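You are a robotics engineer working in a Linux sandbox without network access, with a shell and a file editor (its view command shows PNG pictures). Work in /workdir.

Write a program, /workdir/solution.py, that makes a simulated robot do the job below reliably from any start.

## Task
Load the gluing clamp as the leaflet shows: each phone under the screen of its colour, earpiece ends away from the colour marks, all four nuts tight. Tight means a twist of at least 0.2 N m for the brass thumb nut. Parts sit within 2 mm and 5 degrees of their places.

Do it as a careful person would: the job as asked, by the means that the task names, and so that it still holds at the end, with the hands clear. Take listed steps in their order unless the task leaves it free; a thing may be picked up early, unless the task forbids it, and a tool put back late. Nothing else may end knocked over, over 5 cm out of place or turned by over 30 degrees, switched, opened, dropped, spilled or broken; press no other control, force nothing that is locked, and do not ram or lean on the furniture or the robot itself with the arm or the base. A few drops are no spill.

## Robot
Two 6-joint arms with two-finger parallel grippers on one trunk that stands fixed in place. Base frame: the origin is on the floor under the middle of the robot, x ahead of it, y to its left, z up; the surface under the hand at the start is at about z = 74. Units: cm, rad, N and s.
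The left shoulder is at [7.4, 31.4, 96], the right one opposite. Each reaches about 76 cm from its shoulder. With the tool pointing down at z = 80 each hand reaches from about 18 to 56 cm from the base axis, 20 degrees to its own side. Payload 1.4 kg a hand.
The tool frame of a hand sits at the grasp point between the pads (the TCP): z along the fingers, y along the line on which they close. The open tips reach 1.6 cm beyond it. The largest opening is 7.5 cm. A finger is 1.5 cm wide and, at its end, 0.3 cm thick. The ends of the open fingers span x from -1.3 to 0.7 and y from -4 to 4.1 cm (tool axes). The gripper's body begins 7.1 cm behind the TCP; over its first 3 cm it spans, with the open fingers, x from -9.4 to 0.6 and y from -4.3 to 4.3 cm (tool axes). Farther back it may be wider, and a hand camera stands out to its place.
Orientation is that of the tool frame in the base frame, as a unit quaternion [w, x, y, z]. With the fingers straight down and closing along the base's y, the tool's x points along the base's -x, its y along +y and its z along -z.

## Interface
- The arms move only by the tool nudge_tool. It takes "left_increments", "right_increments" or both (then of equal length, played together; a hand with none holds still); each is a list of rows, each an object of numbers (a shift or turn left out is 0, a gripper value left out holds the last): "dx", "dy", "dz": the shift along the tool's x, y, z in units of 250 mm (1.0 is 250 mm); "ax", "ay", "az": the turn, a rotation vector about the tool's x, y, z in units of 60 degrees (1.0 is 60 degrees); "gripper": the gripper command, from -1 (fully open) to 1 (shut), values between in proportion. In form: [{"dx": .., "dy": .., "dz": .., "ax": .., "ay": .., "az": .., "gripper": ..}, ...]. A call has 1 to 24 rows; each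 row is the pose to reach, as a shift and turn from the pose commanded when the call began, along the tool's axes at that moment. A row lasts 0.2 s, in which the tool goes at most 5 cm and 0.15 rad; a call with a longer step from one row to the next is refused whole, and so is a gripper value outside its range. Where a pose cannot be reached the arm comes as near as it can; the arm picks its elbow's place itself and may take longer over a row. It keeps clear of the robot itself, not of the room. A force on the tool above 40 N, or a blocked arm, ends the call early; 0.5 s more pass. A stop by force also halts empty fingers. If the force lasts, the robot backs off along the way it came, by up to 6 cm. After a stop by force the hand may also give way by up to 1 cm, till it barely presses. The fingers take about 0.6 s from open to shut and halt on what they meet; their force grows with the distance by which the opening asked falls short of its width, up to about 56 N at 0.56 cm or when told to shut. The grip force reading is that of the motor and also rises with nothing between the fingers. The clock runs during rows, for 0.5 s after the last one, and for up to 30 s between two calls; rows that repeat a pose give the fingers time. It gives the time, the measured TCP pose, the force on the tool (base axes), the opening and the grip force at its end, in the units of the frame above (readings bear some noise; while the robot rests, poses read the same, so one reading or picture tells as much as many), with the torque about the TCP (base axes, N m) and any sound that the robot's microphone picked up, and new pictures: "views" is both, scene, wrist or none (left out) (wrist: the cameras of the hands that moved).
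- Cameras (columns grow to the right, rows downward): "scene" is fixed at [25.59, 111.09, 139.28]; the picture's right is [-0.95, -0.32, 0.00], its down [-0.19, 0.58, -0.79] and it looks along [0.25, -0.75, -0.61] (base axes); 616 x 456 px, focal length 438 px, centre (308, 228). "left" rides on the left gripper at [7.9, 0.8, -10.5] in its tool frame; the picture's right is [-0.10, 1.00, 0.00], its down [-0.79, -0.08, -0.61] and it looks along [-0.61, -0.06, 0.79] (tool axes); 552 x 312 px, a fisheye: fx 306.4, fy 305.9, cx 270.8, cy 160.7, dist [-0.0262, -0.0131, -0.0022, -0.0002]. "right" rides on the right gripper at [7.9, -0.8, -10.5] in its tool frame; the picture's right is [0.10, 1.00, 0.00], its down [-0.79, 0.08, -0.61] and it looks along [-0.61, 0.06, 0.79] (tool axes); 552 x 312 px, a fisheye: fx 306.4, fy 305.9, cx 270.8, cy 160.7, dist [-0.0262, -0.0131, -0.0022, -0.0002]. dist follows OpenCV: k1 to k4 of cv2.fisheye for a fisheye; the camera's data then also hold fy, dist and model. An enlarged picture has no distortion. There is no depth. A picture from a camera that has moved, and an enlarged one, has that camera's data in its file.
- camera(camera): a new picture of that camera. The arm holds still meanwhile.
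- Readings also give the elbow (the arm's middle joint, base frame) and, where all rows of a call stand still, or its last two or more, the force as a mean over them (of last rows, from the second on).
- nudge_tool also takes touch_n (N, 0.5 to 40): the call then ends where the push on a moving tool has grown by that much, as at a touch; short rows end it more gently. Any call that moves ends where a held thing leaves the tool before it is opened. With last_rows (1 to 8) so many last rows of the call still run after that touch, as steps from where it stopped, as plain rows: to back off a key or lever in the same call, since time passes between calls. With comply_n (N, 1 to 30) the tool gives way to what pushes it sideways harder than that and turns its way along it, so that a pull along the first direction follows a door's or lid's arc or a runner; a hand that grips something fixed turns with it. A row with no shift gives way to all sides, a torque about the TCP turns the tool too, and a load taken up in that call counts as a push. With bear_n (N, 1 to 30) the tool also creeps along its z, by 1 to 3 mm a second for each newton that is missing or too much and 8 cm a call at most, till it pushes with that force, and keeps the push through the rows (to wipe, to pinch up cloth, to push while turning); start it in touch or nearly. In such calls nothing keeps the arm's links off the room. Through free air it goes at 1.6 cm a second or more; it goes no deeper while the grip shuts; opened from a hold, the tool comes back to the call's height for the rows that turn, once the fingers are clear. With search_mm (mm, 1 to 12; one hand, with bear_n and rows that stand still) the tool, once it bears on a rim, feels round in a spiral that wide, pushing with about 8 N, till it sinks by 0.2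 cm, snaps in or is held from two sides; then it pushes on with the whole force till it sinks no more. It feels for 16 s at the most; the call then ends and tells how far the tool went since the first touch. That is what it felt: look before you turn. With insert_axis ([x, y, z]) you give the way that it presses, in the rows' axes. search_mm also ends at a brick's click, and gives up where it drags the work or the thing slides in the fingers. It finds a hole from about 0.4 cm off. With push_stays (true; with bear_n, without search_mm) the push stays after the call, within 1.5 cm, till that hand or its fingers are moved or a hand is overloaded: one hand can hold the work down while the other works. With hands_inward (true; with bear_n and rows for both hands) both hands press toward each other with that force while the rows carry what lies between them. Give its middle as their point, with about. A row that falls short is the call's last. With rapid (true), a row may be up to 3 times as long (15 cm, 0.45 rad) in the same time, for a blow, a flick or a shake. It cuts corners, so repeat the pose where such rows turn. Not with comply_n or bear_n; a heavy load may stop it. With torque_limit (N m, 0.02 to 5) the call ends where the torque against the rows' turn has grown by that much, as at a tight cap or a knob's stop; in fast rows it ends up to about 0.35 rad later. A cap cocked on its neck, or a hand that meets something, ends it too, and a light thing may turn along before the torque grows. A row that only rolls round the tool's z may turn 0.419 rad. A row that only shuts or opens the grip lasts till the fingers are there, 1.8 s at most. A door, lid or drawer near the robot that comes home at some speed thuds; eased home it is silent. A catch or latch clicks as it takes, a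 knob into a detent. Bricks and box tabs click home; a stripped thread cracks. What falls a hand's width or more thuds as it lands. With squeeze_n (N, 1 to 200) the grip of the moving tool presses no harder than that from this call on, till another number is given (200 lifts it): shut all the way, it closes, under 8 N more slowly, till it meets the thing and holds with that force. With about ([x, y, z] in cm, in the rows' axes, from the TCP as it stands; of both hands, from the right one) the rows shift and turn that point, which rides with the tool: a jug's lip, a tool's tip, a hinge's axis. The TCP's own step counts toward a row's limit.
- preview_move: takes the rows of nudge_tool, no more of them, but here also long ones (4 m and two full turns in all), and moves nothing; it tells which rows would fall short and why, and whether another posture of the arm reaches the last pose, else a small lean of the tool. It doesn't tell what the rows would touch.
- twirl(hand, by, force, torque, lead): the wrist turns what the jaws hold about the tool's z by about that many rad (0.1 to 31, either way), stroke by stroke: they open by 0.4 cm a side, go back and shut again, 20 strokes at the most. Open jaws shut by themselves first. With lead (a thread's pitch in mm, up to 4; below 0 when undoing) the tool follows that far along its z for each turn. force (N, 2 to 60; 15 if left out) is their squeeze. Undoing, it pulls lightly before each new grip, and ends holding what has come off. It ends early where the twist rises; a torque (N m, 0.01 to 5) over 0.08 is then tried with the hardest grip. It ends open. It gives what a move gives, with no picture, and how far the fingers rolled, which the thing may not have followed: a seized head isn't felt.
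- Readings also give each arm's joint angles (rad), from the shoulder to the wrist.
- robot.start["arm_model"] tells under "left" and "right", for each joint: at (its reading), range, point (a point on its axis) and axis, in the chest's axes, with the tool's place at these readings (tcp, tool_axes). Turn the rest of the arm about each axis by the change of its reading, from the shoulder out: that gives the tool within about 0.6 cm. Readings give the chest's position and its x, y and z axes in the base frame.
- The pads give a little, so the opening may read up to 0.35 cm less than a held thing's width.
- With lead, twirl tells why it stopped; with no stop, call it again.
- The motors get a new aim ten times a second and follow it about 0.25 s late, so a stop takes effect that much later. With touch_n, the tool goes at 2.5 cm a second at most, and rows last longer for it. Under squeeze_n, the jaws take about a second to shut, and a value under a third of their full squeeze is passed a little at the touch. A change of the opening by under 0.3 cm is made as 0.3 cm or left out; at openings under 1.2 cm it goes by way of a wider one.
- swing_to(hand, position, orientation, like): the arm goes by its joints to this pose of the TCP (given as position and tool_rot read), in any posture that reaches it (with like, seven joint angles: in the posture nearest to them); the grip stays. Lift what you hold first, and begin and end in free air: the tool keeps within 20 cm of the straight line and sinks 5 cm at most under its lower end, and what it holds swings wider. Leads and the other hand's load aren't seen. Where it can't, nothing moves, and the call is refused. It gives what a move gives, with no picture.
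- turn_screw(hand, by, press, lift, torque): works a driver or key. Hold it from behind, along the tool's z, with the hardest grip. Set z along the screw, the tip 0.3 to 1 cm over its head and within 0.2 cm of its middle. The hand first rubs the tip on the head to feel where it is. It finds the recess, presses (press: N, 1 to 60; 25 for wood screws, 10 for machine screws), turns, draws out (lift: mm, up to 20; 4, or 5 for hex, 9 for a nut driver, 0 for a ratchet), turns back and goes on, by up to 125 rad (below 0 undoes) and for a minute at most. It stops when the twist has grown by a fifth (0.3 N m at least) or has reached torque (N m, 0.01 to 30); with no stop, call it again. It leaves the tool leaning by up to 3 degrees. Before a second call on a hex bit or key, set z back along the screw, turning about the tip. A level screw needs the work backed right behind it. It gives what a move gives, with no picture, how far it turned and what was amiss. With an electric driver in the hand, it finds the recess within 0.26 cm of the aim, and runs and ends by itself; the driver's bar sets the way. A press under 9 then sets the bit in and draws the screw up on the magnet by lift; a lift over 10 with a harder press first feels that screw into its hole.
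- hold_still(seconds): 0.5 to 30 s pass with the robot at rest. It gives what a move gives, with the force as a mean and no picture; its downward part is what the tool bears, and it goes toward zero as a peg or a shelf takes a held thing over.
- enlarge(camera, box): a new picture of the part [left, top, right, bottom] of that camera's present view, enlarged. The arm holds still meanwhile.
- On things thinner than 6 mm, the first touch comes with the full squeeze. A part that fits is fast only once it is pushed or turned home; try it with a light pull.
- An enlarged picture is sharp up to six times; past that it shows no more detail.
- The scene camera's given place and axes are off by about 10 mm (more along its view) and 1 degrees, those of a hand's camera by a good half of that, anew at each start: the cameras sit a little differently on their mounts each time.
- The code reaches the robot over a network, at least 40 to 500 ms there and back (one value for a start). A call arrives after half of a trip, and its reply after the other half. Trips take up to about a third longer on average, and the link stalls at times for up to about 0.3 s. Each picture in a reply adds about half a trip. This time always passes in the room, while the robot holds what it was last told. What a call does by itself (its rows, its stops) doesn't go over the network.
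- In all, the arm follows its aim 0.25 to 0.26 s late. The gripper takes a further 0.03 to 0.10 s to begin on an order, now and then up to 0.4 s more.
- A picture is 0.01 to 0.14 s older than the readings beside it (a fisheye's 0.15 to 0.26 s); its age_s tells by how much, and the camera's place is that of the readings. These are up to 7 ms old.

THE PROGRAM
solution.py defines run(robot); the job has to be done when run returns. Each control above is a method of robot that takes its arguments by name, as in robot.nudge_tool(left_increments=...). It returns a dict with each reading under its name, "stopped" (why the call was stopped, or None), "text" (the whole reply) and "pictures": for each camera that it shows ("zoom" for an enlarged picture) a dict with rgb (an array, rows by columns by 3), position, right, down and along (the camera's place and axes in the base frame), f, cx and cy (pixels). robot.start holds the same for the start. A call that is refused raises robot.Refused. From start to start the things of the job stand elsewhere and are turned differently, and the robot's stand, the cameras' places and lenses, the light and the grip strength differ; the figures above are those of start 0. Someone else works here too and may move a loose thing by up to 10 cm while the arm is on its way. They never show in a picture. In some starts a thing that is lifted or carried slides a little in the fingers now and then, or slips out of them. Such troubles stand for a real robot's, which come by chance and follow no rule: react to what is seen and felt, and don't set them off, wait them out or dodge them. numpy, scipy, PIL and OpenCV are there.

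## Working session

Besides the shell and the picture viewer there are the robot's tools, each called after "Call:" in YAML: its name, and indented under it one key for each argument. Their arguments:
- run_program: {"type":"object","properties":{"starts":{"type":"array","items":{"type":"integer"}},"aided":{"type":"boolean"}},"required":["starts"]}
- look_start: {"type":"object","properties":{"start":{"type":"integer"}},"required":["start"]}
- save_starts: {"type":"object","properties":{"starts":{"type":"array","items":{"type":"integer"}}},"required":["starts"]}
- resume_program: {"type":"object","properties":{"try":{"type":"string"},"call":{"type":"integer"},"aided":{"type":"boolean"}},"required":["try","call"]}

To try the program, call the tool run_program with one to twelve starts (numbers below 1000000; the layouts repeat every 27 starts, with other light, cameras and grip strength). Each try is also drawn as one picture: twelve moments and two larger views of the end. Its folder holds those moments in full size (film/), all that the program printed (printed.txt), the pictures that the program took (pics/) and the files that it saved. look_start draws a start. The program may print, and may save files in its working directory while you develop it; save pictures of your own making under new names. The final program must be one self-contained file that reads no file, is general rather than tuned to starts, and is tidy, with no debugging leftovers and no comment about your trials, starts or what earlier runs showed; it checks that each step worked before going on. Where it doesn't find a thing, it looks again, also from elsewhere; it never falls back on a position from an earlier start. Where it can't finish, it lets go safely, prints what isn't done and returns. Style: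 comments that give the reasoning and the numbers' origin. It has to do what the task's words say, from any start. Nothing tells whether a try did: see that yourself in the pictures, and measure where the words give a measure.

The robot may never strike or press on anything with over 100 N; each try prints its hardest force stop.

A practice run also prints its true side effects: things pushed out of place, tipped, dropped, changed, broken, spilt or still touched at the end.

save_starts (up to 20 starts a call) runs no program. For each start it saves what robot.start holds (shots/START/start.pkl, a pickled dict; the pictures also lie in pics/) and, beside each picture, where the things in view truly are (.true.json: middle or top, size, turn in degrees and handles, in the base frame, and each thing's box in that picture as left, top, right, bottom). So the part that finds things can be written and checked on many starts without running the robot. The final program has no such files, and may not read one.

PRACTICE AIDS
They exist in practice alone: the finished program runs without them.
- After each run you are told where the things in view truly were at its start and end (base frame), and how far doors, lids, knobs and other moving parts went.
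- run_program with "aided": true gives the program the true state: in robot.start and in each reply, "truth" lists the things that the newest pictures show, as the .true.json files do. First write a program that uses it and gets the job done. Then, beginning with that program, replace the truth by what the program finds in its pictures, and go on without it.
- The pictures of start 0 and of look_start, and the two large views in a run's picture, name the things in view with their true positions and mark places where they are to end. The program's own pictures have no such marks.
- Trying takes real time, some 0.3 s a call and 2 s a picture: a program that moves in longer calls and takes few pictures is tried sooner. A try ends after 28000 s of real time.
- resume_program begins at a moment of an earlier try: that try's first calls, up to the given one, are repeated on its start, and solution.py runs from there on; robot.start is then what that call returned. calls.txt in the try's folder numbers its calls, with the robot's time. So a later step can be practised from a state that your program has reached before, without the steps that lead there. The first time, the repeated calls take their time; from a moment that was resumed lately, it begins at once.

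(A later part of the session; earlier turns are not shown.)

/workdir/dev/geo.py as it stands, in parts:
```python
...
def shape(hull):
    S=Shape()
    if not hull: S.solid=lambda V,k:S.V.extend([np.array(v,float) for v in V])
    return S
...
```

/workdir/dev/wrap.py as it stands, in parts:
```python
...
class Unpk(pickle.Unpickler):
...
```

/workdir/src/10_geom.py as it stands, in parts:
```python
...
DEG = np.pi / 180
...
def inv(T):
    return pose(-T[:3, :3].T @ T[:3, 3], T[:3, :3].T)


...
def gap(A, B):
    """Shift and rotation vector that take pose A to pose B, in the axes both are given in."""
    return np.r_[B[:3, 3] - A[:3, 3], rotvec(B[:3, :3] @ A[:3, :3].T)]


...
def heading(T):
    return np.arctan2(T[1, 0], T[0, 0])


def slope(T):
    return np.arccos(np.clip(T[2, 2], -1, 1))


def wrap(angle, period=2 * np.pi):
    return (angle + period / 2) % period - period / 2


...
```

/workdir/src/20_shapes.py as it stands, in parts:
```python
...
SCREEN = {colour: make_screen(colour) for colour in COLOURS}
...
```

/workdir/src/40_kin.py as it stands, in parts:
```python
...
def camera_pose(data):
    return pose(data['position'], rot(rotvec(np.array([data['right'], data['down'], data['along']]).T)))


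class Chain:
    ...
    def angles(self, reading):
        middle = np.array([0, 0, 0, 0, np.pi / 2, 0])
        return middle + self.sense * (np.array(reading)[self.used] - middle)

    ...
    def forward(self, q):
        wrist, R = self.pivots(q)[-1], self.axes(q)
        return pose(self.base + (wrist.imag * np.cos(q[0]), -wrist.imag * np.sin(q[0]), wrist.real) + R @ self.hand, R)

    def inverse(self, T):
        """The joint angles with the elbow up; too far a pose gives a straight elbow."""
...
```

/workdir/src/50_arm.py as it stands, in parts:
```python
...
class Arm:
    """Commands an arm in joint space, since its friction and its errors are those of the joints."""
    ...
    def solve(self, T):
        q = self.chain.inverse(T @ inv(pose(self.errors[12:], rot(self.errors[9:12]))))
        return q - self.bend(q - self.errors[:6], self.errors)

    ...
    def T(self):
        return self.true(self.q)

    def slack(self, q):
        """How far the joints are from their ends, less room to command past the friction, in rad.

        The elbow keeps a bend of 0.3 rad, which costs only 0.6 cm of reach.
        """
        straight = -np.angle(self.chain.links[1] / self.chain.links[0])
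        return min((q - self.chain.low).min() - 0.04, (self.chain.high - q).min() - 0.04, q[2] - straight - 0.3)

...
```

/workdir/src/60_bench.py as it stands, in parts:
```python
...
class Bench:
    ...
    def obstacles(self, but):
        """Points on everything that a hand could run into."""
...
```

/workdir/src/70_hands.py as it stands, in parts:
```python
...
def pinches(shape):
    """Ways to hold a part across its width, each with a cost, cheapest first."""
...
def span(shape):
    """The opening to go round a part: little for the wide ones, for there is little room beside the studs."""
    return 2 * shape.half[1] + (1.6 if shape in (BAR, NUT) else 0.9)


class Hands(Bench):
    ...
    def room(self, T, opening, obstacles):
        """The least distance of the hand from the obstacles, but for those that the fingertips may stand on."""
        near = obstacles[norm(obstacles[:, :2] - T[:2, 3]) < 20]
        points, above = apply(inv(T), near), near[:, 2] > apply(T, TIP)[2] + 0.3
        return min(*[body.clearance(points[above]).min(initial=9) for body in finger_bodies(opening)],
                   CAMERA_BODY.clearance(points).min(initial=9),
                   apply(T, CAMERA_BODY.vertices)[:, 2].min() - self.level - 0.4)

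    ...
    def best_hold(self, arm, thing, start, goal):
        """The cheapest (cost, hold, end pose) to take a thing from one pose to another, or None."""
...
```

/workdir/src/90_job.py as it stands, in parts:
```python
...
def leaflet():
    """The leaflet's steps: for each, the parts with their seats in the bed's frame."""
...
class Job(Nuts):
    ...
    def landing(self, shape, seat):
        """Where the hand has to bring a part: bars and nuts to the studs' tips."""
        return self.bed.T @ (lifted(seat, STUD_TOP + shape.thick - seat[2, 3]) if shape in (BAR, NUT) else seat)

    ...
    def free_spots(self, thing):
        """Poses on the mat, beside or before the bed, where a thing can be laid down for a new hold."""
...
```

View /workdir/tmp/a.png

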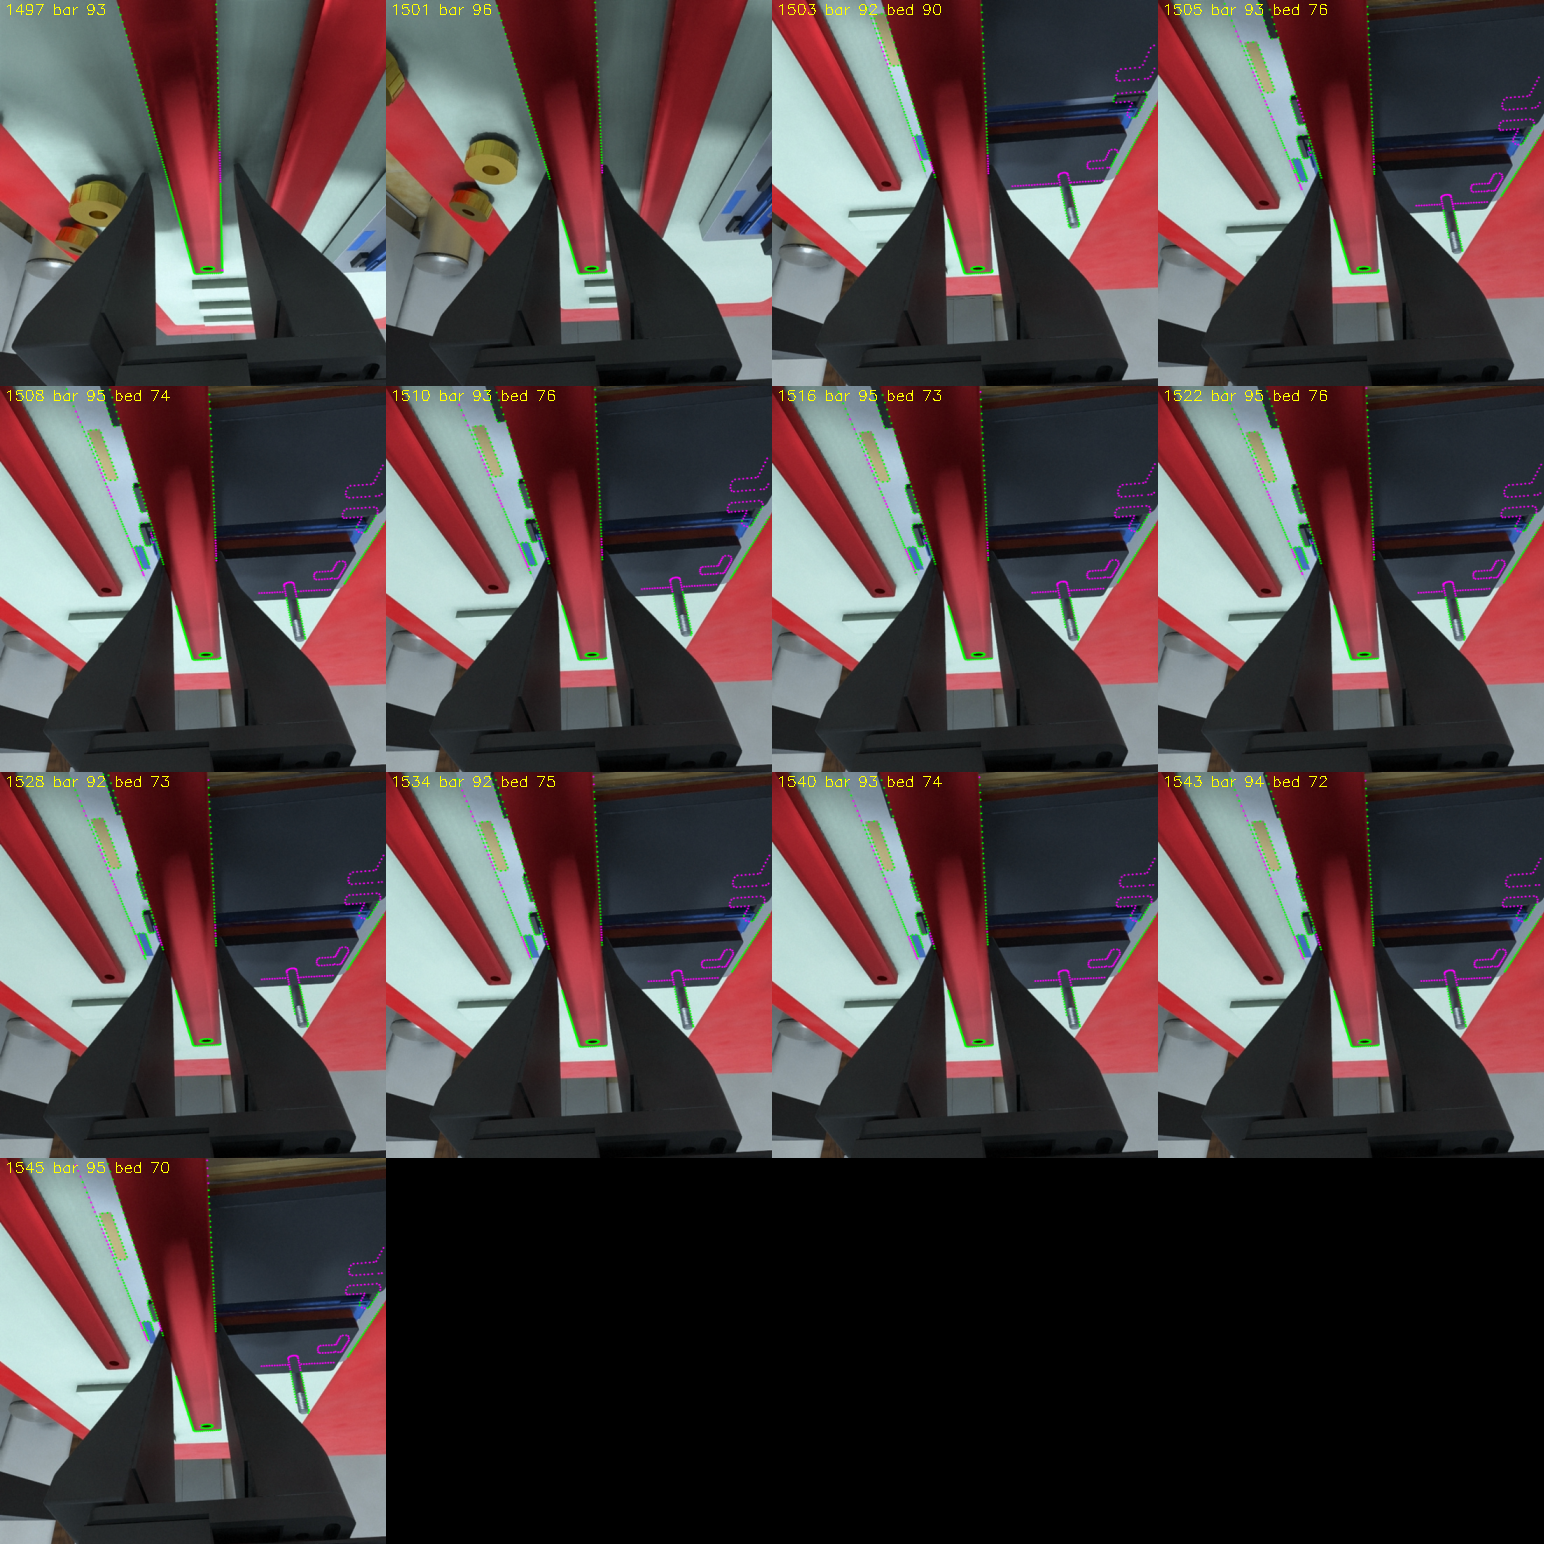

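```bash
cd /workdir && cat dev/common.py && cat > tmp/k1.py <<'E'
exec(open('dev/common.py').read())
np.set_printoptions(precision=2,suppress=True,floatmode='fixed',linewidth=200)
for run in sys.argv[1:]:
    L=pickle.load(open(f'runs/{run}/log.pkl','rb')); start=dict(L[0][2],pictures=L[0][3])
    class R: pass
    R.start=start; A=Arm(R,'left'); print(run, A.chain.links, A.chain.hand, A.chain.shoulder)
    rows=[]
    for i,(n,k,r,p) in enumerate(L):
        if 'left_position' in r: last=r
        if k.get('camera')=='left':
            d=list(p.values())[0]; q=A.chain.angles(last['left_joint angles']); F=A.chain.forward(q)
            Tc=camera_pose(d)@inv(A.given_mount); qc=A.chain.inverse(Tc)
            rows.append(np.r_[i,q,last['left_position']-F[:3,3],Tc[:3,3]-last['left_position'],gap(F,Tc)[3:]/DEG,(qc-q)/DEG,last['chest position']])
    rows=np.array(rows)
    for r in rows[::len(rows)//25]: print(int(r[0]),r[1:7],'pos-FK',r[7:10],'cam-pos',r[10:13],'rot',r[13:16],'dq',r[16:22],r[22:])
E
python3 tmp/k1.py 015_start4 015_start0
```

```text
import pickle,time,json,glob,sys
for f in sorted(glob.glob('/workdir/src/[1-9]*.py')): exec(compile(open(f).read(),f,'exec'))
np.set_printoptions(suppress=True,precision=3,linewidth=200)
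def q2T(p,q): return pose(p,Rotation.from_quat([*q[1:],q[0]]).as_matrix())
def camT(d): return pose(d['position'],Rotation.from_matrix(np.array([d['right'],d['down'],d['along']],float).T).as_matrix())
def overlay(pic,items,scale=2,others=()):
    im=cv2.resize(pic.rgb,None,fx=scale,fy=scale,interpolation=cv2.INTER_CUBIC)
    for shape,T,*lab in items:
        e=pic.edges(shape,T,.004,others)
        if e is None: continue
        P,al,rays,g,w=e; uv=pic.pixel(apply(T,P)); q=pic.pixel(pic.T[:3,3]+rays*10)
        for a,b,ww in zip(uv,q,w):
            cv2.circle(im,tuple(int(v) for v in (a*scale-.5)*16),12,(0,255,0) if ww>0 and norm(a-b)<1.2 else (255,0,255),-1,cv2.LINE_AA,4)
        if lab: cv2.putText(im,lab[0],tuple(int(v) for v in pic.pixel(T[:3,3])*scale-[25,0]),0,.45,(255,255,0),1,cv2.LINE_AA)
    return im
def sheet(ims,cols,out='/workdir/tmp/a.png'):
    rows=[]
    for r in range(0,len(ims),cols):
        R=ims[r:r+cols]; h=max(i.shape[0] for i in R); rows.append(np.hstack([np.pad(i,((0,h-i.shape[0]),(0,0),(0,0))) for i in R]))
    w=max(r.shape[1] for r in rows); cv2.imwrite(out,np.vstack([np.pad(r,((0,0),(0,w-r.shape[1]),(0,0))) for r in rows])[...,::-1])
015_start4 [26.40-0.00j 24.49-6.00j  7.40-0.00j] [ 4.40 -0.00 16.62] (95.99+2.0023148260899006j)
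26 [-0.61  0.18  1.84  1.27  1.61 -0.34] pos-FK [ 0.05 -0.00 -0.03] cam-pos [-0.04 -0.03  0.02] rot [ 0.04 -0.06  0.06] dq [ 0.04 -0.06  0.05 -0.06 -0.02  0.11] [-0.02 -0.01 95.99]
105 [-0.41  0.63  1.70  0.74  1.70  1.20] pos-FK [0.03 0.03 0.06] cam-pos [-0.09 -0.11 -0.04] rot [0.14 0.02 0.14] dq [ 0.12 -0.22  0.33 -0.11  0.15  0.25] [-0.02 -0.01 95.99]
193 [0.71 0.95 1.21 0.84 1.66 0.74] pos-FK [-0.03 -0.01  0.01] cam-pos [-0.01 -0.02 -0.01] rot [ 0.01 -0.06 -0.00] dq [ 0.07 -0.07  0.14 -0.10  0.05  0.06] [-0.02 -0.01 95.99]
284 [0.37 1.10 0.92 0.83 1.70 0.40] pos-FK [ 0.02  0.08 -0.00] cam-pos [-0.03 -0.02 -0.03] rot [ 0.07 -0.01  0.09] dq [-0.03 -0.06  0.20 -0.12  0.09  0.03] [-0.02 -0.01 95.99]
390 [0.38 1.10 0.93 0.85 1.70 0.40] pos-FK [ 0.03 -0.03 -0.01] cam-pos [-0.03 -0.02 -0.02] rot [ 0.05 -0.11  0.03] dq [ 0.07 -0.02  0.12 -0.17  0.11  0.08] [-0.02 -0.01 95.99]
481 [ 0.26  0.64  1.95 -0.15  1.76  0.22] pos-FK [0.07 0.05 0.03] cam-pos [-0.03 -0.03 -0.04] rot [ 0.01 -0.17  0.07] dq [-0.01  0.03  0.07 -0.25  0.08  0.01] [-0.03 -0.01 95.99]
579 [ 0.26  0.68  1.88 -0.11  1.78  0.28] pos-FK [ 0.03 -0.04  0.02] cam-pos [ 0.00 -0.03 -0.04] rot [-0.01 -0.09 -0.07] dq [ 0.07  0.09 -0.04 -0.14  0.01 -0.01] [-0.04 -0.01 95.99]
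680 [1.09 1.24 0.77 0.72 2.17 0.98] pos-FK [ 0.04 -0.02  0.06] cam-pos [-0.02 -0.02 -0.06] rot [-0.06 -0.09  0.02] dq [ 0.02  0.04 -0.03 -0.10  0.06  0.02] [-0.02 -0.01 95.99]
768 [ 0.25  0.68  1.86 -0.13  1.74  0.23] pos-FK [-0.01 -0.02 -0.04] cam-pos [-0.02  0.00 -0.03] rot [ 0.00 -0.05 -0.02] dq [ 0.03  0.05  0.13 -0.23  0.01 -0.00] [-0.02 -0.01 95.99]
877 [ 0.27  0.69  1.88 -0.16  1.79  0.23] pos-FK [ 0.04  0.02 -0.01] cam-pos [-0.03 -0.00 -0.02] rot [-0.00 -0.06 -0.03] dq [-0.03  0.05  0.05 -0.17 -0.03 -0.05] [-0.02 -0.01 95.99]
982 [ 0.24  0.71  1.80 -0.09  1.74  0.23] pos-FK [-0.00 -0.02  0.00] cam-pos [-0.02  0.01 -0.05] rot [-0.04 -0.01  0.02] dq [ 0.01  0.03  0.11 -0.16 -0.01  0.05] [-0.02 -0.01 95.99]
1076 [ 0.26  0.68  1.86 -0.12  1.76  0.23] pos-FK [ 0.05  0.04 -0.04] cam-pos [-0.04 -0.01  0.00] rot [-0.04 -0.08  0.09] dq [-0.03  0.03  0.12 -0.22  0.02  0.05] [-0.02 -0.01 95.99]
1159 [0.20 0.90 1.12 0.80 1.62 0.24] pos-FK [ 0.03 -0.01  0.05] cam-pos [-0.02  0.01 -0.04] rot [-0.02 -0.10  0.06] dq [-0.00 -0.10  0.18 -0.18  0.02  0.06] [-0.02 -0.01 95.99]
1235 [-0.57  1.22  0.85  0.54  1.25 -0.44] pos-FK [-0.02  0.08  0.03] cam-pos [-0.02 -0.00 -0.05] rot [ 0.04 -0.07  0.11] dq [-0.08 -0.11  0.30 -0.28  0.02  0.03] [-0.02 -0.01 95.99]
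1349 [0.23 0.76 1.59 0.25 1.70 0.23] pos-FK [0.06 0.03 0.01] cam-pos [-0.03  0.00 -0.03] rot [-0.01 -0.13  0.09] dq [-0.04 -0.00  0.10 -0.21  0.05  0.04] [-0.02 -0.01 95.99]
1467 [0.02 1.06 1.00 0.91 1.57 0.07] pos-FK [ 0.06 -0.06  0.10] cam-pos [-0.03  0.00 -0.04] rot [-0.04 -0.17  0.00] dq [ 0.05 -0.16  0.18 -0.19 -0.03  0.06] [-0.02 -0.01 95.99]
1563 [ 0.17  0.92  1.10  1.06  1.18 -1.33] pos-FK [0.06 0.06 0.06] cam-pos [ 0.12 -0.06 -0.03] rot [ 0.00 -0.06  0.06] dq [-0.02  0.42 -0.84  0.35  0.02  0.04] [-0.02 -0.01 95.99]
1680 [ 0.17  0.92  1.09  1.08  1.19 -1.33] pos-FK [0.04 0.04 0.01] cam-pos [ 0.13 -0.09 -0.02] rot [-0.10  0.01  0.03] dq [-0.01  0.51 -0.91  0.39 -0.10  0.03] [-0.02 -0.01 95.99]
1805 [ 0.18  0.89  1.05  1.12  1.16 -1.32] pos-FK [ 0.03 -0.03  0.01] cam-pos [ 0.12 -0.06 -0.03] rot [-0.06  0.00 -0.06] dq [ 0.05  0.51 -0.86  0.35 -0.06 -0.01] [-0.02 -0.01 95.99]
1910 [ 0.15  0.89  1.13  1.04  1.09 -1.35] pos-FK [0.03 0.00 0.05] cam-pos [ 0.09 -0.06 -0.04] rot [-0.10  0.05  0.02] dq [ 0.01  0.37 -0.69  0.34 -0.10  0.04] [-0.02 -0.01 95.99]
2020 [ 0.12  0.89  1.17  1.01  1.00 -1.39] pos-FK [ 0.03 -0.01  0.03] cam-pos [ 0.12 -0.09 -0.03] rot [-0.11  0.05 -0.01] dq [ 0.06  0.47 -0.83  0.37 -0.11  0.07] [-0.02 -0.01 95.99]
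2121 [ 0.15  0.89  1.13  1.05  1.17 -1.36] pos-FK [0.05 0.02 0.03] cam-pos [ 0.11 -0.04 -0.03] rot [-0.06  0.02  0.06] dq [-0.03  0.44 -0.80  0.35 -0.06  0.04] [-0.02 -0.01 95.99]
2232 [ 0.23  0.90  1.12  1.04  1.29 -1.28] pos-FK [ 0.01  0.01 -0.01] cam-pos [ 0.11 -0.08 -0.01] rot [-0.11  0.14  0.01] dq [ 0.01  0.50 -0.86  0.46 -0.14  0.03] [-0.02 -0.01 95.99]
2332 [0.16 0.53 1.96 0.69 1.88 1.81] pos-FK [ 0.01  0.06 -0.02] cam-pos [-0.07 -0.15  0.00] rot [0.21 0.00 0.05] dq [ 0.27 -0.01  0.07  0.09  0.19  0.35] [-0.02 -0.01 95.99]
2428 [ 0.17  0.92  1.10  1.07  1.16 -1.32] pos-FK [ 0.06 -0.04  0.06] cam-pos [ 0.11 -0.05 -0.04] rot [-0.11 -0.03  0.02] dq [ 0.03  0.42 -0.81  0.31 -0.10  0.06] [-0.02 -0.01 95.99]
2540 [ 0.25  0.93  1.07  1.05  1.28 -1.26] pos-FK [-0.01  0.05 -0.05] cam-pos [ 0.11 -0.09  0.01] rot [-0.03  0.16  0.08] dq [-0.00  0.50 -0.83  0.45 -0.06  0.09] [-0.02 -0.01 95.99]
015_start0 [26.40-0.00j 24.50-6.00j  7.40-0.00j] [ 4.40 -0.00 16.62] (96.01+1.9944904101702874j)
27 [-0.61  0.18  1.84  1.27  1.61 -0.34] pos-FK [-0.01  0.01 -0.02] cam-pos [ 0.01  0.02 -0.02] rot [-0.06  0.02  0.03] dq [-0.07  0.10 -0.01 -0.05 -0.03 -0.04] [ 0.01 -0.01 96.01]
71 [-0.58  0.75  1.70  0.66  1.54 -0.49] pos-FK [ 0.03 -0.01 -0.02] cam-pos [-0.02 -0.02  0.02] rot [-0.12  0.03  0.00] dq [ 0.02  0.06 -0.09  0.12 -0.08  0.02] [ 0.01 -0.01 96.01]
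132 [0.17 0.76 1.59 0.46 1.56 0.24] pos-FK [-0.01  0.03 -0.04] cam-pos [-0.00 -0.00  0.03] rot [-0.12  0.06  0.05] dq [-0.09  0.00  0.02  0.02 -0.14  0.01] [ 0.01 -0.01 96.01]
215 [-0.19  1.02  1.10  0.96  1.55 -0.11] pos-FK [-0.00 -0.01  0.03] cam-pos [ 0.02 -0.03 -0.01] rot [-0.11  0.01 -0.03] dq [ 0.01  0.04 -0.12  0.11 -0.10 -0.01] [ 0.01 -0.01 96.01]
269 [-0.19  1.00  1.12  0.96  1.57 -0.11] pos-FK [0.01 0.00 0.01] cam-pos [ 0.00 -0.02  0.01] rot [-0.02  0.01 -0.01] dq [ 0.02  0.02 -0.08  0.07 -0.02  0.01] [ 0.01 -0.01 96.01]
330 [ 0.56  0.46  1.55  1.23  1.60 -0.32] pos-FK [-0.00  0.01 -0.06] cam-pos [ 0.00 -0.12 -0.02] rot [ 0.05  0.18 -0.03] dq [ 0.12  0.33 -0.27  0.12 -0.06  0.09] [ 0.01 -0.01 96.01]
421 [-0.01  0.99  1.16  0.94  1.56  0.07] pos-FK [-0.00  0.01 -0.03] cam-pos [ 0.01 -0.02  0.02] rot [-0.06  0.07 -0.03] dq [-0.01  0.09 -0.14  0.12 -0.07 -0.04] [ 0.01 -0.01 96.01]
490 [0.84 1.19 0.74 1.14 1.53 0.94] pos-FK [ 0.02 -0.03 -0.03] cam-pos [-0.00 -0.00 -0.01] rot [-0.17 -0.03 -0.01] dq [-0.02 -0.06  0.22 -0.30 -0.09 -0.02] [ 0.01 -0.01 96.01]
556 [-0.01  1.02  1.08  0.98  1.56  0.07] pos-FK [-0.03  0.02 -0.04] cam-pos [-0.01 -0.04  0.02] rot [-0.13  0.09 -0.00] dq [-0.02  0.04 -0.01  0.06 -0.13 -0.02] [ 0.01 -0.01 96.01]
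628 [-0.90  0.54  1.26  1.36  1.55 -0.03] pos-FK [-0.00  0.03  0.03] cam-pos [-0.06  0.08 -0.00] rot [ 0.01 -0.19 -0.02] dq [-0.22  0.00 -0.09 -0.03 -0.14 -0.24] [ 0.01 -0.01 96.01]
701 [ 0.07  0.65  1.25  1.19  1.54 -0.81] pos-FK [-0.04 -0.02 -0.04] cam-pos [-0.00 -0.13 -0.00] rot [ 0.00  0.21 -0.07] dq [ 0.20  0.15 -0.14  0.20 -0.01  0.13] [ 0.01 -0.01 96.01]
778 [-0.13  0.14  2.02  0.96  1.60 -1.19] pos-FK [ 0.01 -0.02 -0.02] cam-pos [-0.01 -0.14  0.00] rot [ 0.00  0.08 -0.02] dq [0.33 0.04 0.00 0.05 0.02 0.30] [ 0.01 -0.01 96.01]
852 [-0.36  0.73  1.16  0.99  1.61  0.41] pos-FK [-0.02 -0.01 -0.02] cam-pos [-0.04  0.04  0.03] rot [-0.07 -0.05 -0.03] dq [-0.10 -0.15  0.25 -0.12 -0.11 -0.10] [ 0.01 -0.01 96.01]
928 [-1.08  0.41  1.51  1.12  1.52 -0.14] pos-FK [-0.00  0.01 -0.03] cam-pos [-0.06  0.07  0.01] rot [-0.04 -0.02 -0.11] dq [-0.15  0.12 -0.12  0.04 -0.07 -0.26] [ 0.01 -0.01 96.01]
1003 [0.16 0.98 1.12 0.97 1.55 0.25] pos-FK [-0.07 -0.03 -0.05] cam-pos [ 0.02 -0.00  0.01] rot [-0.08  0.14 -0.07] dq [ 0.02  0.05  0.01  0.07 -0.10 -0.05] [ 0.01 -0.01 96.01]
1068 [-0.21  0.86  1.35  0.74  1.49 -0.13] pos-FK [-0.04 -0.03 -0.02] cam-pos [ 0.01 -0.02 -0.00] rot [-0.15  0.09  0.02] dq [-0.00  0.04 -0.01  0.09 -0.12  0.04] [ 0.01 -0.01 96.01]
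1135 [ 0.20  0.58  2.04 -0.20  1.66  0.24] pos-FK [0.03 0.03 0.05] cam-pos [-0.01 -0.02  0.03] rot [-0.06 -0.06 -0.13] dq [-0.06 -0.12  0.01  0.03 -0.16 -0.11] [ 0.01 -0.01 96.01]
1194 [-0.01  0.43  2.12 -0.12  1.55  0.06] pos-FK [-0.03  0.02 -0.01] cam-pos [-0.00 -0.01  0.07] rot [-0.06  0.09 -0.07] dq [-0.06 -0.12 -0.04  0.25 -0.13 -0.05] [ 0.01 -0.01 96.01]
1296 [-0.00  0.49  2.09 -0.11  1.58  0.05] pos-FK [-0.06  0.01 -0.08] cam-pos [-0.11 -0.02  0.00] rot [-0.11  0.42 -0.05] dq [-0.04 -0.03  0.01  0.43 -0.14 -0.00] [ 0.01 -0.01 96.01]
1392 [-0.02  0.46  2.13 -0.10  1.55  0.06] pos-FK [0.03 0.01 0.07] cam-pos [ 0.01 -0.02  0.05] rot [-0.00 -0.05 -0.11] dq [ 0.01 -0.15 -0.12  0.23 -0.06 -0.08] [ 0.01 -0.01 96.01]
1487 [-0.01  0.46  2.14 -0.10  1.55  0.06] pos-FK [0.01 0.00 0.01] cam-pos [-0.16 -0.05 -0.02] rot [-0.03  0.41 -0.12] dq [ 0.04 -0.13 -0.03  0.57 -0.07 -0.05] [ 0.01 -0.01 96.01]
1570 [-0.02  0.46  2.13 -0.10  1.54  0.06] pos-FK [-0.03  0.01 -0.02] cam-pos [-0.05 -0.02  0.05] rot [-0.06  0.16 -0.10] dq [-0.03 -0.13  0.02  0.28 -0.13 -0.07] [ 0.01 -0.01 96.01]
1667 [-0.02  0.46  2.12 -0.08  1.55  0.06] pos-FK [-0.03  0.02  0.01] cam-pos [-0.02 -0.02  0.03] rot [-0.09  0.05 -0.07] dq [-0.04 -0.14  0.07  0.11 -0.14 -0.03] [ 0.01 -0.01 96.01]
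1738 [-0.02  0.85  1.34  0.77  1.54  0.07] pos-FK [ 0.01  0.05 -0.03] cam-pos [ 0.01 -0.02  0.01] rot [-0.09  0.01 -0.03] dq [-0.06  0.08 -0.10  0.03 -0.10 -0.08] [ 0.01 -0.01 96.01]
1844 [-0.02  0.34  2.35  0.37  1.13 -1.47] pos-FK [-0.00 -0.02 -0.02] cam-pos [-0.06 -0.14  0.02] rot [ 0.08  0.11 -0.09] dq [ 0.39 -0.07  0.07 -0.03  0.11  0.32] [-0.01 -0.02 96.01]
1911 [ 0.03  0.35  2.33  0.37  1.21 -1.43] pos-FK [ 0.00  0.03 -0.02] cam-pos [-0.08 -0.18  0.04] rot [ 0.06  0.11 -0.02] dq [ 0.36 -0.10  0.10 -0.01  0.09  0.36] [-0.00 -0.02 96.01]
1994 [ 0.02  0.65  1.56  0.89  1.18 -1.46] pos-FK [ 0.01 -0.03  0.01] cam-pos [-0.11 -0.15  0.02] rot [ 0.05  0.25 -0.03] dq [ 0.27 -0.03 -0.04  0.23  0.06  0.26] [ 0.01 -0.01 96.01]
```

```bash
cd /workdir && awk -F'[][ ]' '$2>=1920 && $2<=2007' runs/015_start0/notes.txt | grep -v 'spot?' | grep -v pulse | cut -c1-200 | tail -60; cat > tmp/ck.py <<'E'
exec(open('dev/common.py').read())
exec(open('dev/wrap.py').read())
def note(*a): print(*[('%.2f' % x if isinstance(x, (float, np.floating)) else x) for x in a])
def shown(*a): pass
def load(path):
    H=Job.__new__(Job); n,H.__dict__=Unpk(open(path,'rb')).load(); return H
E
cat > tmp/n1.py <<'E'
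exec(open('tmp/ck.py').read())
J=load('runs/015_start1/ck_233.pkl')
for t in J.things: print(t.shape.name,t.T[:3,3],heading(t.T)/DEG,slope(t.T)/DEG,t.seat is not None)
th=[t for t in J.things if t.shape is SCREEN['gold']][0]; seat=leaflet()[1][1][1]
sp=J.free_spots(th); print(len(sp),[s[:3,3] for s in sp[:3]], J.stands)
for s in sp[:6]: print(s[:3,3],(J.best_hold(J.left,th,s,J.landing(th.shape,seat)) or [None])[0],(J.best_hold(J.right,th,th.T,s) or [None])[0])
ob=J.obstacles(th)
for c,h in pinches(th.shape)[:10]: print(c,J.right.slack(J.right.solve(th.T@h)),J.room(th.T@h,span(th.shape),ob))
E
python3 tmp/n1.py
```

```text
[1935 3623] go left [ 0.03  0.36  2.22  0.50  1.18 -1.42] miss [ 0.00  0.19  0.45 -0.13 -0.00  0.00] [-0.34  0.01 -0.23]
[1936 3623]   held 0.98 0.99 197 [-0.00  0.05  0.06 -0.00 -0.00  0.00] [0.01 0.15 0.02]
[1936 3623] carry at 84.01
[1937 3627] go left [ 0.01  0.61  1.53  0.96  1.19 -1.48] miss [ 0.07  0.12  0.85 -0.42 -0.18  0.13] [-0.35 -0.10 -0.43]
[1938 3627]   held 0.96 0.99 194 [ 0.01 -0.02  0.02  0.00 -0.00 -0.00] [0.00 0.15 0.02]
[1938 3627]   bed 0.80 168 [ 0.18 -0.16  0.03  0.00  0.01  0.00] [0.02 0.03 0.05]
[1938 3627] miss [-0.61 -0.11  1.87 -0.02  0.21 -0.12]
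[1939 3629] go left [ 0.01  0.64  1.54  0.92  1.18 -1.47] miss [-0.06  0.30  0.43  0.01 -0.18  0.00] [-0.33 -0.00 -0.37]
[1940 3629]   held 0.96 0.99 193 [ 0.00  0.01  0.00 -0.00 -0.00 -0.00] [0.00 0.15 0.02]
[1940 3629]   bed 0.69 152 [ 0.04 -0.01  0.03 -0.00  0.00 -0.00] [0.02 0.03 0.05]
[1940 3629] miss [-0.46 -0.17  0.22  0.10  0.63  0.04]
[1946 3643]   held 0.96 0.99 193 [-0.00  0.00 -0.00 -0.00 -0.00 -0.00] [0.00 0.15 0.02]
[1946 3643]   bed 0.69 179 [-0.11 -0.16  0.02 -0.00  0.00 -0.00] [0.02 0.02 0.04]
[1946 3643] miss [ 0.22 -0.05  0.16  0.80 -0.95  0.18]
[1949 3648]   held 0.95 0.98 191 [ 0.00  0.02  0.00 -0.00  0.00  0.00] [0.00 0.15 0.02]
[1949 3648]   bed 0.66 162 [-0.08 -0.02 -0.04 -0.00  0.00  0.00] [0.02 0.03 0.05]
[1949 3648] miss [-0.07  0.03  0.15  1.00 -0.15  0.15]
[1953 3654]   held 0.93 0.99 187 [ 0.00  0.05 -0.01 -0.00  0.00 -0.00] [0.00 0.16 0.03]
[1953 3654]   bed 0.65 155 [ 0.17 -0.09  0.02  0.00 -0.00 -0.00] [0.02 0.03 0.05]
[1953 3654] miss [-0.24  0.06  0.09  0.81  0.18  0.15]
[1959 3666]   held 0.96 0.99 193 [-0.00 -0.01  0.01  0.00  0.00  0.00] [0.00 0.15 0.02]
[1959 3666]   bed 0.66 168 [-0.15  0.06 -0.03 -0.00  0.00  0.00] [0.02 0.03 0.05]
[1959 3666] miss [ 0.03 -0.04  0.06  0.73 -0.34  0.19]
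[1965 3675]   held 0.93 0.99 183 [-0.01  0.01 -0.00 -0.00 -0.00  0.00] [0.00 0.17 0.03]
[1965 3675]   bed 0.71 198 [ 0.16 -0.06  0.09  0.00 -0.00 -0.00] [0.02 0.02 0.04]
[1965 3675] miss [ 1.26  0.01 -0.05  0.80 -3.43  0.66]
[1966 3678] lower 0.65 2.48 [ 0.03  0.15 -0.53  0.00  0.00  0.00] [-2.1, -0.5, 1.7]
[1968 3678]   held 0.93 0.99 187 [ 0.00 -0.26  0.00  0.01  0.00 -0.00] [0.01 0.17 0.03]
[1968 3678]   bed 0.73 190 [ 0.04  0.00 -0.05 -0.00  0.00 -0.00] [0.02 0.02 0.04]
[1968 3678] miss [ 1.26 -0.27 -0.42  1.66 -2.99  0.73]
[1969 3681] go left [ 0.01  0.65  1.53  0.93  1.17 -1.49] miss [ 0.19  0.11  0.26 -0.18 -0.24 -0.03] [-0.10 -0.21 -0.17]
[1970 3681]   held 0.96 0.99 191 [ 0.00  0.12 -0.01 -0.00  0.00  0.00] [0.00 0.16 0.02]
[1970 3681]   bed 0.67 157 [-0.04  0.27 -0.08  0.00  0.00  0.01] [0.02 0.03 0.05]
[1970 3681] miss [-0.12 -0.48  0.50 -0.42  0.21 -0.49]
[1976 3692]   held 0.94 0.99 188 [ 0.00  0.02  0.03  0.00 -0.00 -0.00] [0.00 0.16 0.02]
[1976 3692]   bed 0.71 160 [-0.00 -0.26  0.07 -0.00 -0.00 -0.00] [0.02 0.03 0.05]
[1976 3692] miss [-0.24 -0.00  0.38  1.17  0.43  0.03]
[1982 3704]   held 0.95 0.99 191 [ 0.00  0.04 -0.02 -0.00  0.00 -0.00] [0.00 0.16 0.02]
[1982 3704]   bed 0.63 168 [-0.37 -0.01 -0.02 -0.00  0.01 -0.00] [0.02 0.03 0.05]
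[1982 3704] miss [ 0.18  0.01  0.28  1.25 -0.48 -0.05]
[1988 3714]   held 0.96 0.99 191 [ 0.00  0.01  0.00 -0.00  0.00 -0.00] [0.00 0.16 0.02]
[1988 3714]   bed 0.67 151 [ 0.34 -0.30 -0.06 -0.01 -0.01  0.01] [0.02 0.08 0.05]
[1988 3714] miss [-0.41  0.27  0.19  1.75  0.80 -0.36]
[1994 3728]   held 0.95 0.98 191 [ 0.00  0.01 -0.01 -0.00 -0.00 -0.00] [0.00 0.15 0.02]
[1994 3728]   bed 0.65 165 [-0.23  0.40 -0.00  0.01  0.01 -0.00] [0.02 0.03 0.06]
[1994 3728] miss [-0.04 -0.27 -0.03  0.44 -0.01  0.40]
[2000 3735]   held 0.95 0.98 190 [-0.00  0.01 -0.01 -0.00 -0.00 -0.00] [0.00 0.16 0.02]
[2000 3735]   bed 0.62 153 [ 0.23 -0.08  0.07  0.00 -0.01 -0.00] [0.02 0.03 0.05]
[2000 3735] miss [-0.18 -0.07 -0.06  0.83  0.15  0.22]
[2001 3738] lower 0.64 2.50 [ 0.02  0.08 -0.68  0.00  0.01  0.00] [-2.3, 0.6, 1.2]
[2003 3739]   held 0.95 0.99 191 [ 0.00  0.01  0.06  0.01  0.00 -0.00] [0.00 0.16 0.02]
[2003 3739]   bed 0.63 147 [ 0.02  0.01  0.02  0.00  0.00 -0.00] [0.02 0.03 0.05]
[2003 3739] miss [-0.15 -0.11 -0.54  1.74  0.43  0.28]
[2004 3742] go left [ 0.02  0.69  1.59  0.82  1.20 -1.46] miss [-0.04 -1.20 -0.72  1.62  0.19  0.04] [0.07 0.08 1.10]
[2006 3743]   spot bar 0.97 0.93 0.56 260 [-0.06 -0.22 -0.21  0.00 -0.00 -0.00]
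[2006 3743]   bed 0.78 134 [-0.02  0.03 -0.14  0.00  0.00 -0.00] [0.03 0.04 0.10]
[2006 3743] CHECK bar [-0.04 -0.24 -0.08 -0.00 -0.22 -0.09]
[2007 3746] go left [ 0.03  0.63  1.52  0.95  1.20 -1.46] miss [-0.18  0.24  0.04  0.08 -0.09 -0.22] [-0.08  0.11 -0.18]
[2007 3746] CKPT 2007 bar
[2007 3746] TROUBLE no hold is found for the bar
blue screen [47.29  4.67 76.66] -2.699367882708347 0.2665882230819184 True
platen [ 48.51 -32.23  74.81] 147.70228818362992 1.8317079261084068 False
platen [48.63 -7.91 74.92] -2.737339005511548 0.0705522499752391 False
white screen [48.11 21.43 76.53] -2.841047959334904 0.3827907214896371 True
gold screen [ 31.78 -25.23  75.34] 177.82199631245038 0.0531352173080752 False
bar [35.42 13.76 75.32] 87.10509490333655 0.33722130907576114 False
platen [ 45.87 -19.66  74.93] 10.838303515798364 0.5537196974652023 False
bar [30.78 13.98 75.37] 87.11176583979824 0.7117727518010412 False
gold phone [47.69 13.03 76.31] -2.6529710700016205 0.32282018849868105 True
white phone [48.07 21.41 76.29] -2.862346726472582 0.21117115206229659 True
pad [50.39 37.80 74.74] 20.13271401513645 0.4867714396390587 False
pad [55.98 46.89 75.05] 6.394197418666658 0.418258484161548 False
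pad [51.76 58.96 74.96] 122.50051624700853 2.299001908244429 False
blue phone [47.29  4.66 76.37] -2.6935738567688396 0.2608368304074369 True
nut [23.12 21.12 75.54] -0.07357717916174575 2.3033360869017874 False
nut [25.21 27.75 75.47] -0.028679560251051096 1.3028152884318982 False
nut [25.82 -0.51 75.79] 0.2363280121019815 0.2198129239701773 False
30 [array([31.94, -7.24, 75.54]), array([ 31.33, -16.21,  75.69]), array([34.65, 34.65, 74.49])] [array([[ 1.00,  0.05, -0.00, 31.94],
       [-0.05,  1.00,  0.01, -7.24],
       [ 0.00, -0.01,  1.00, 75.54],
       [ 0.00,  0.00,  0.00,  1.00]]), array([[  1.00,   0.05,  -0.00,  31.33],
       [ -0.05,   1.00,   0.01, -16.21],
       [  0.00,  -0.01,   1.00,  75.69],
       [  0.00,   0.00,   0.00,   1.00]])]
[31.94 -7.24 75.54] 8.559688641721049e-33 None
[ 31.33 -16.21  75.69] 0.3213075964481959 None
[34.65 34.65 74.49] 8.559688641721049e-33 None
[34.65 34.65 74.49] None None
[34.88 39.65 74.47] 8.559688641721049e-33 None
[34.88 39.65 74.47] 8.559688641721049e-33 None
8.559688641721049e-33 -0.9008279400135626 3.826814255999427
8.559688641721049e-33 0.8096910673084508 3.883659141951006
0.04340277777777775 -0.906232660598079 3.8340102559994276
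0.04340277777777775 0.7872647056417859 3.4397121446843357
0.04340277777777782 -0.8951843090441924 3.8196182559994276
0.04340277777777782 0.8323084769185645 3.8749738670792766
0.08136669746302748 -0.9282670917787978 3.7872648880982998
0.08136669746302748 0.6569406882937949 2.556619452006945
0.10052879118532851 -0.9237388215965145 3.7671197625866726
0.10052879118532851 0.67825037706988 2.9424017233978255
```

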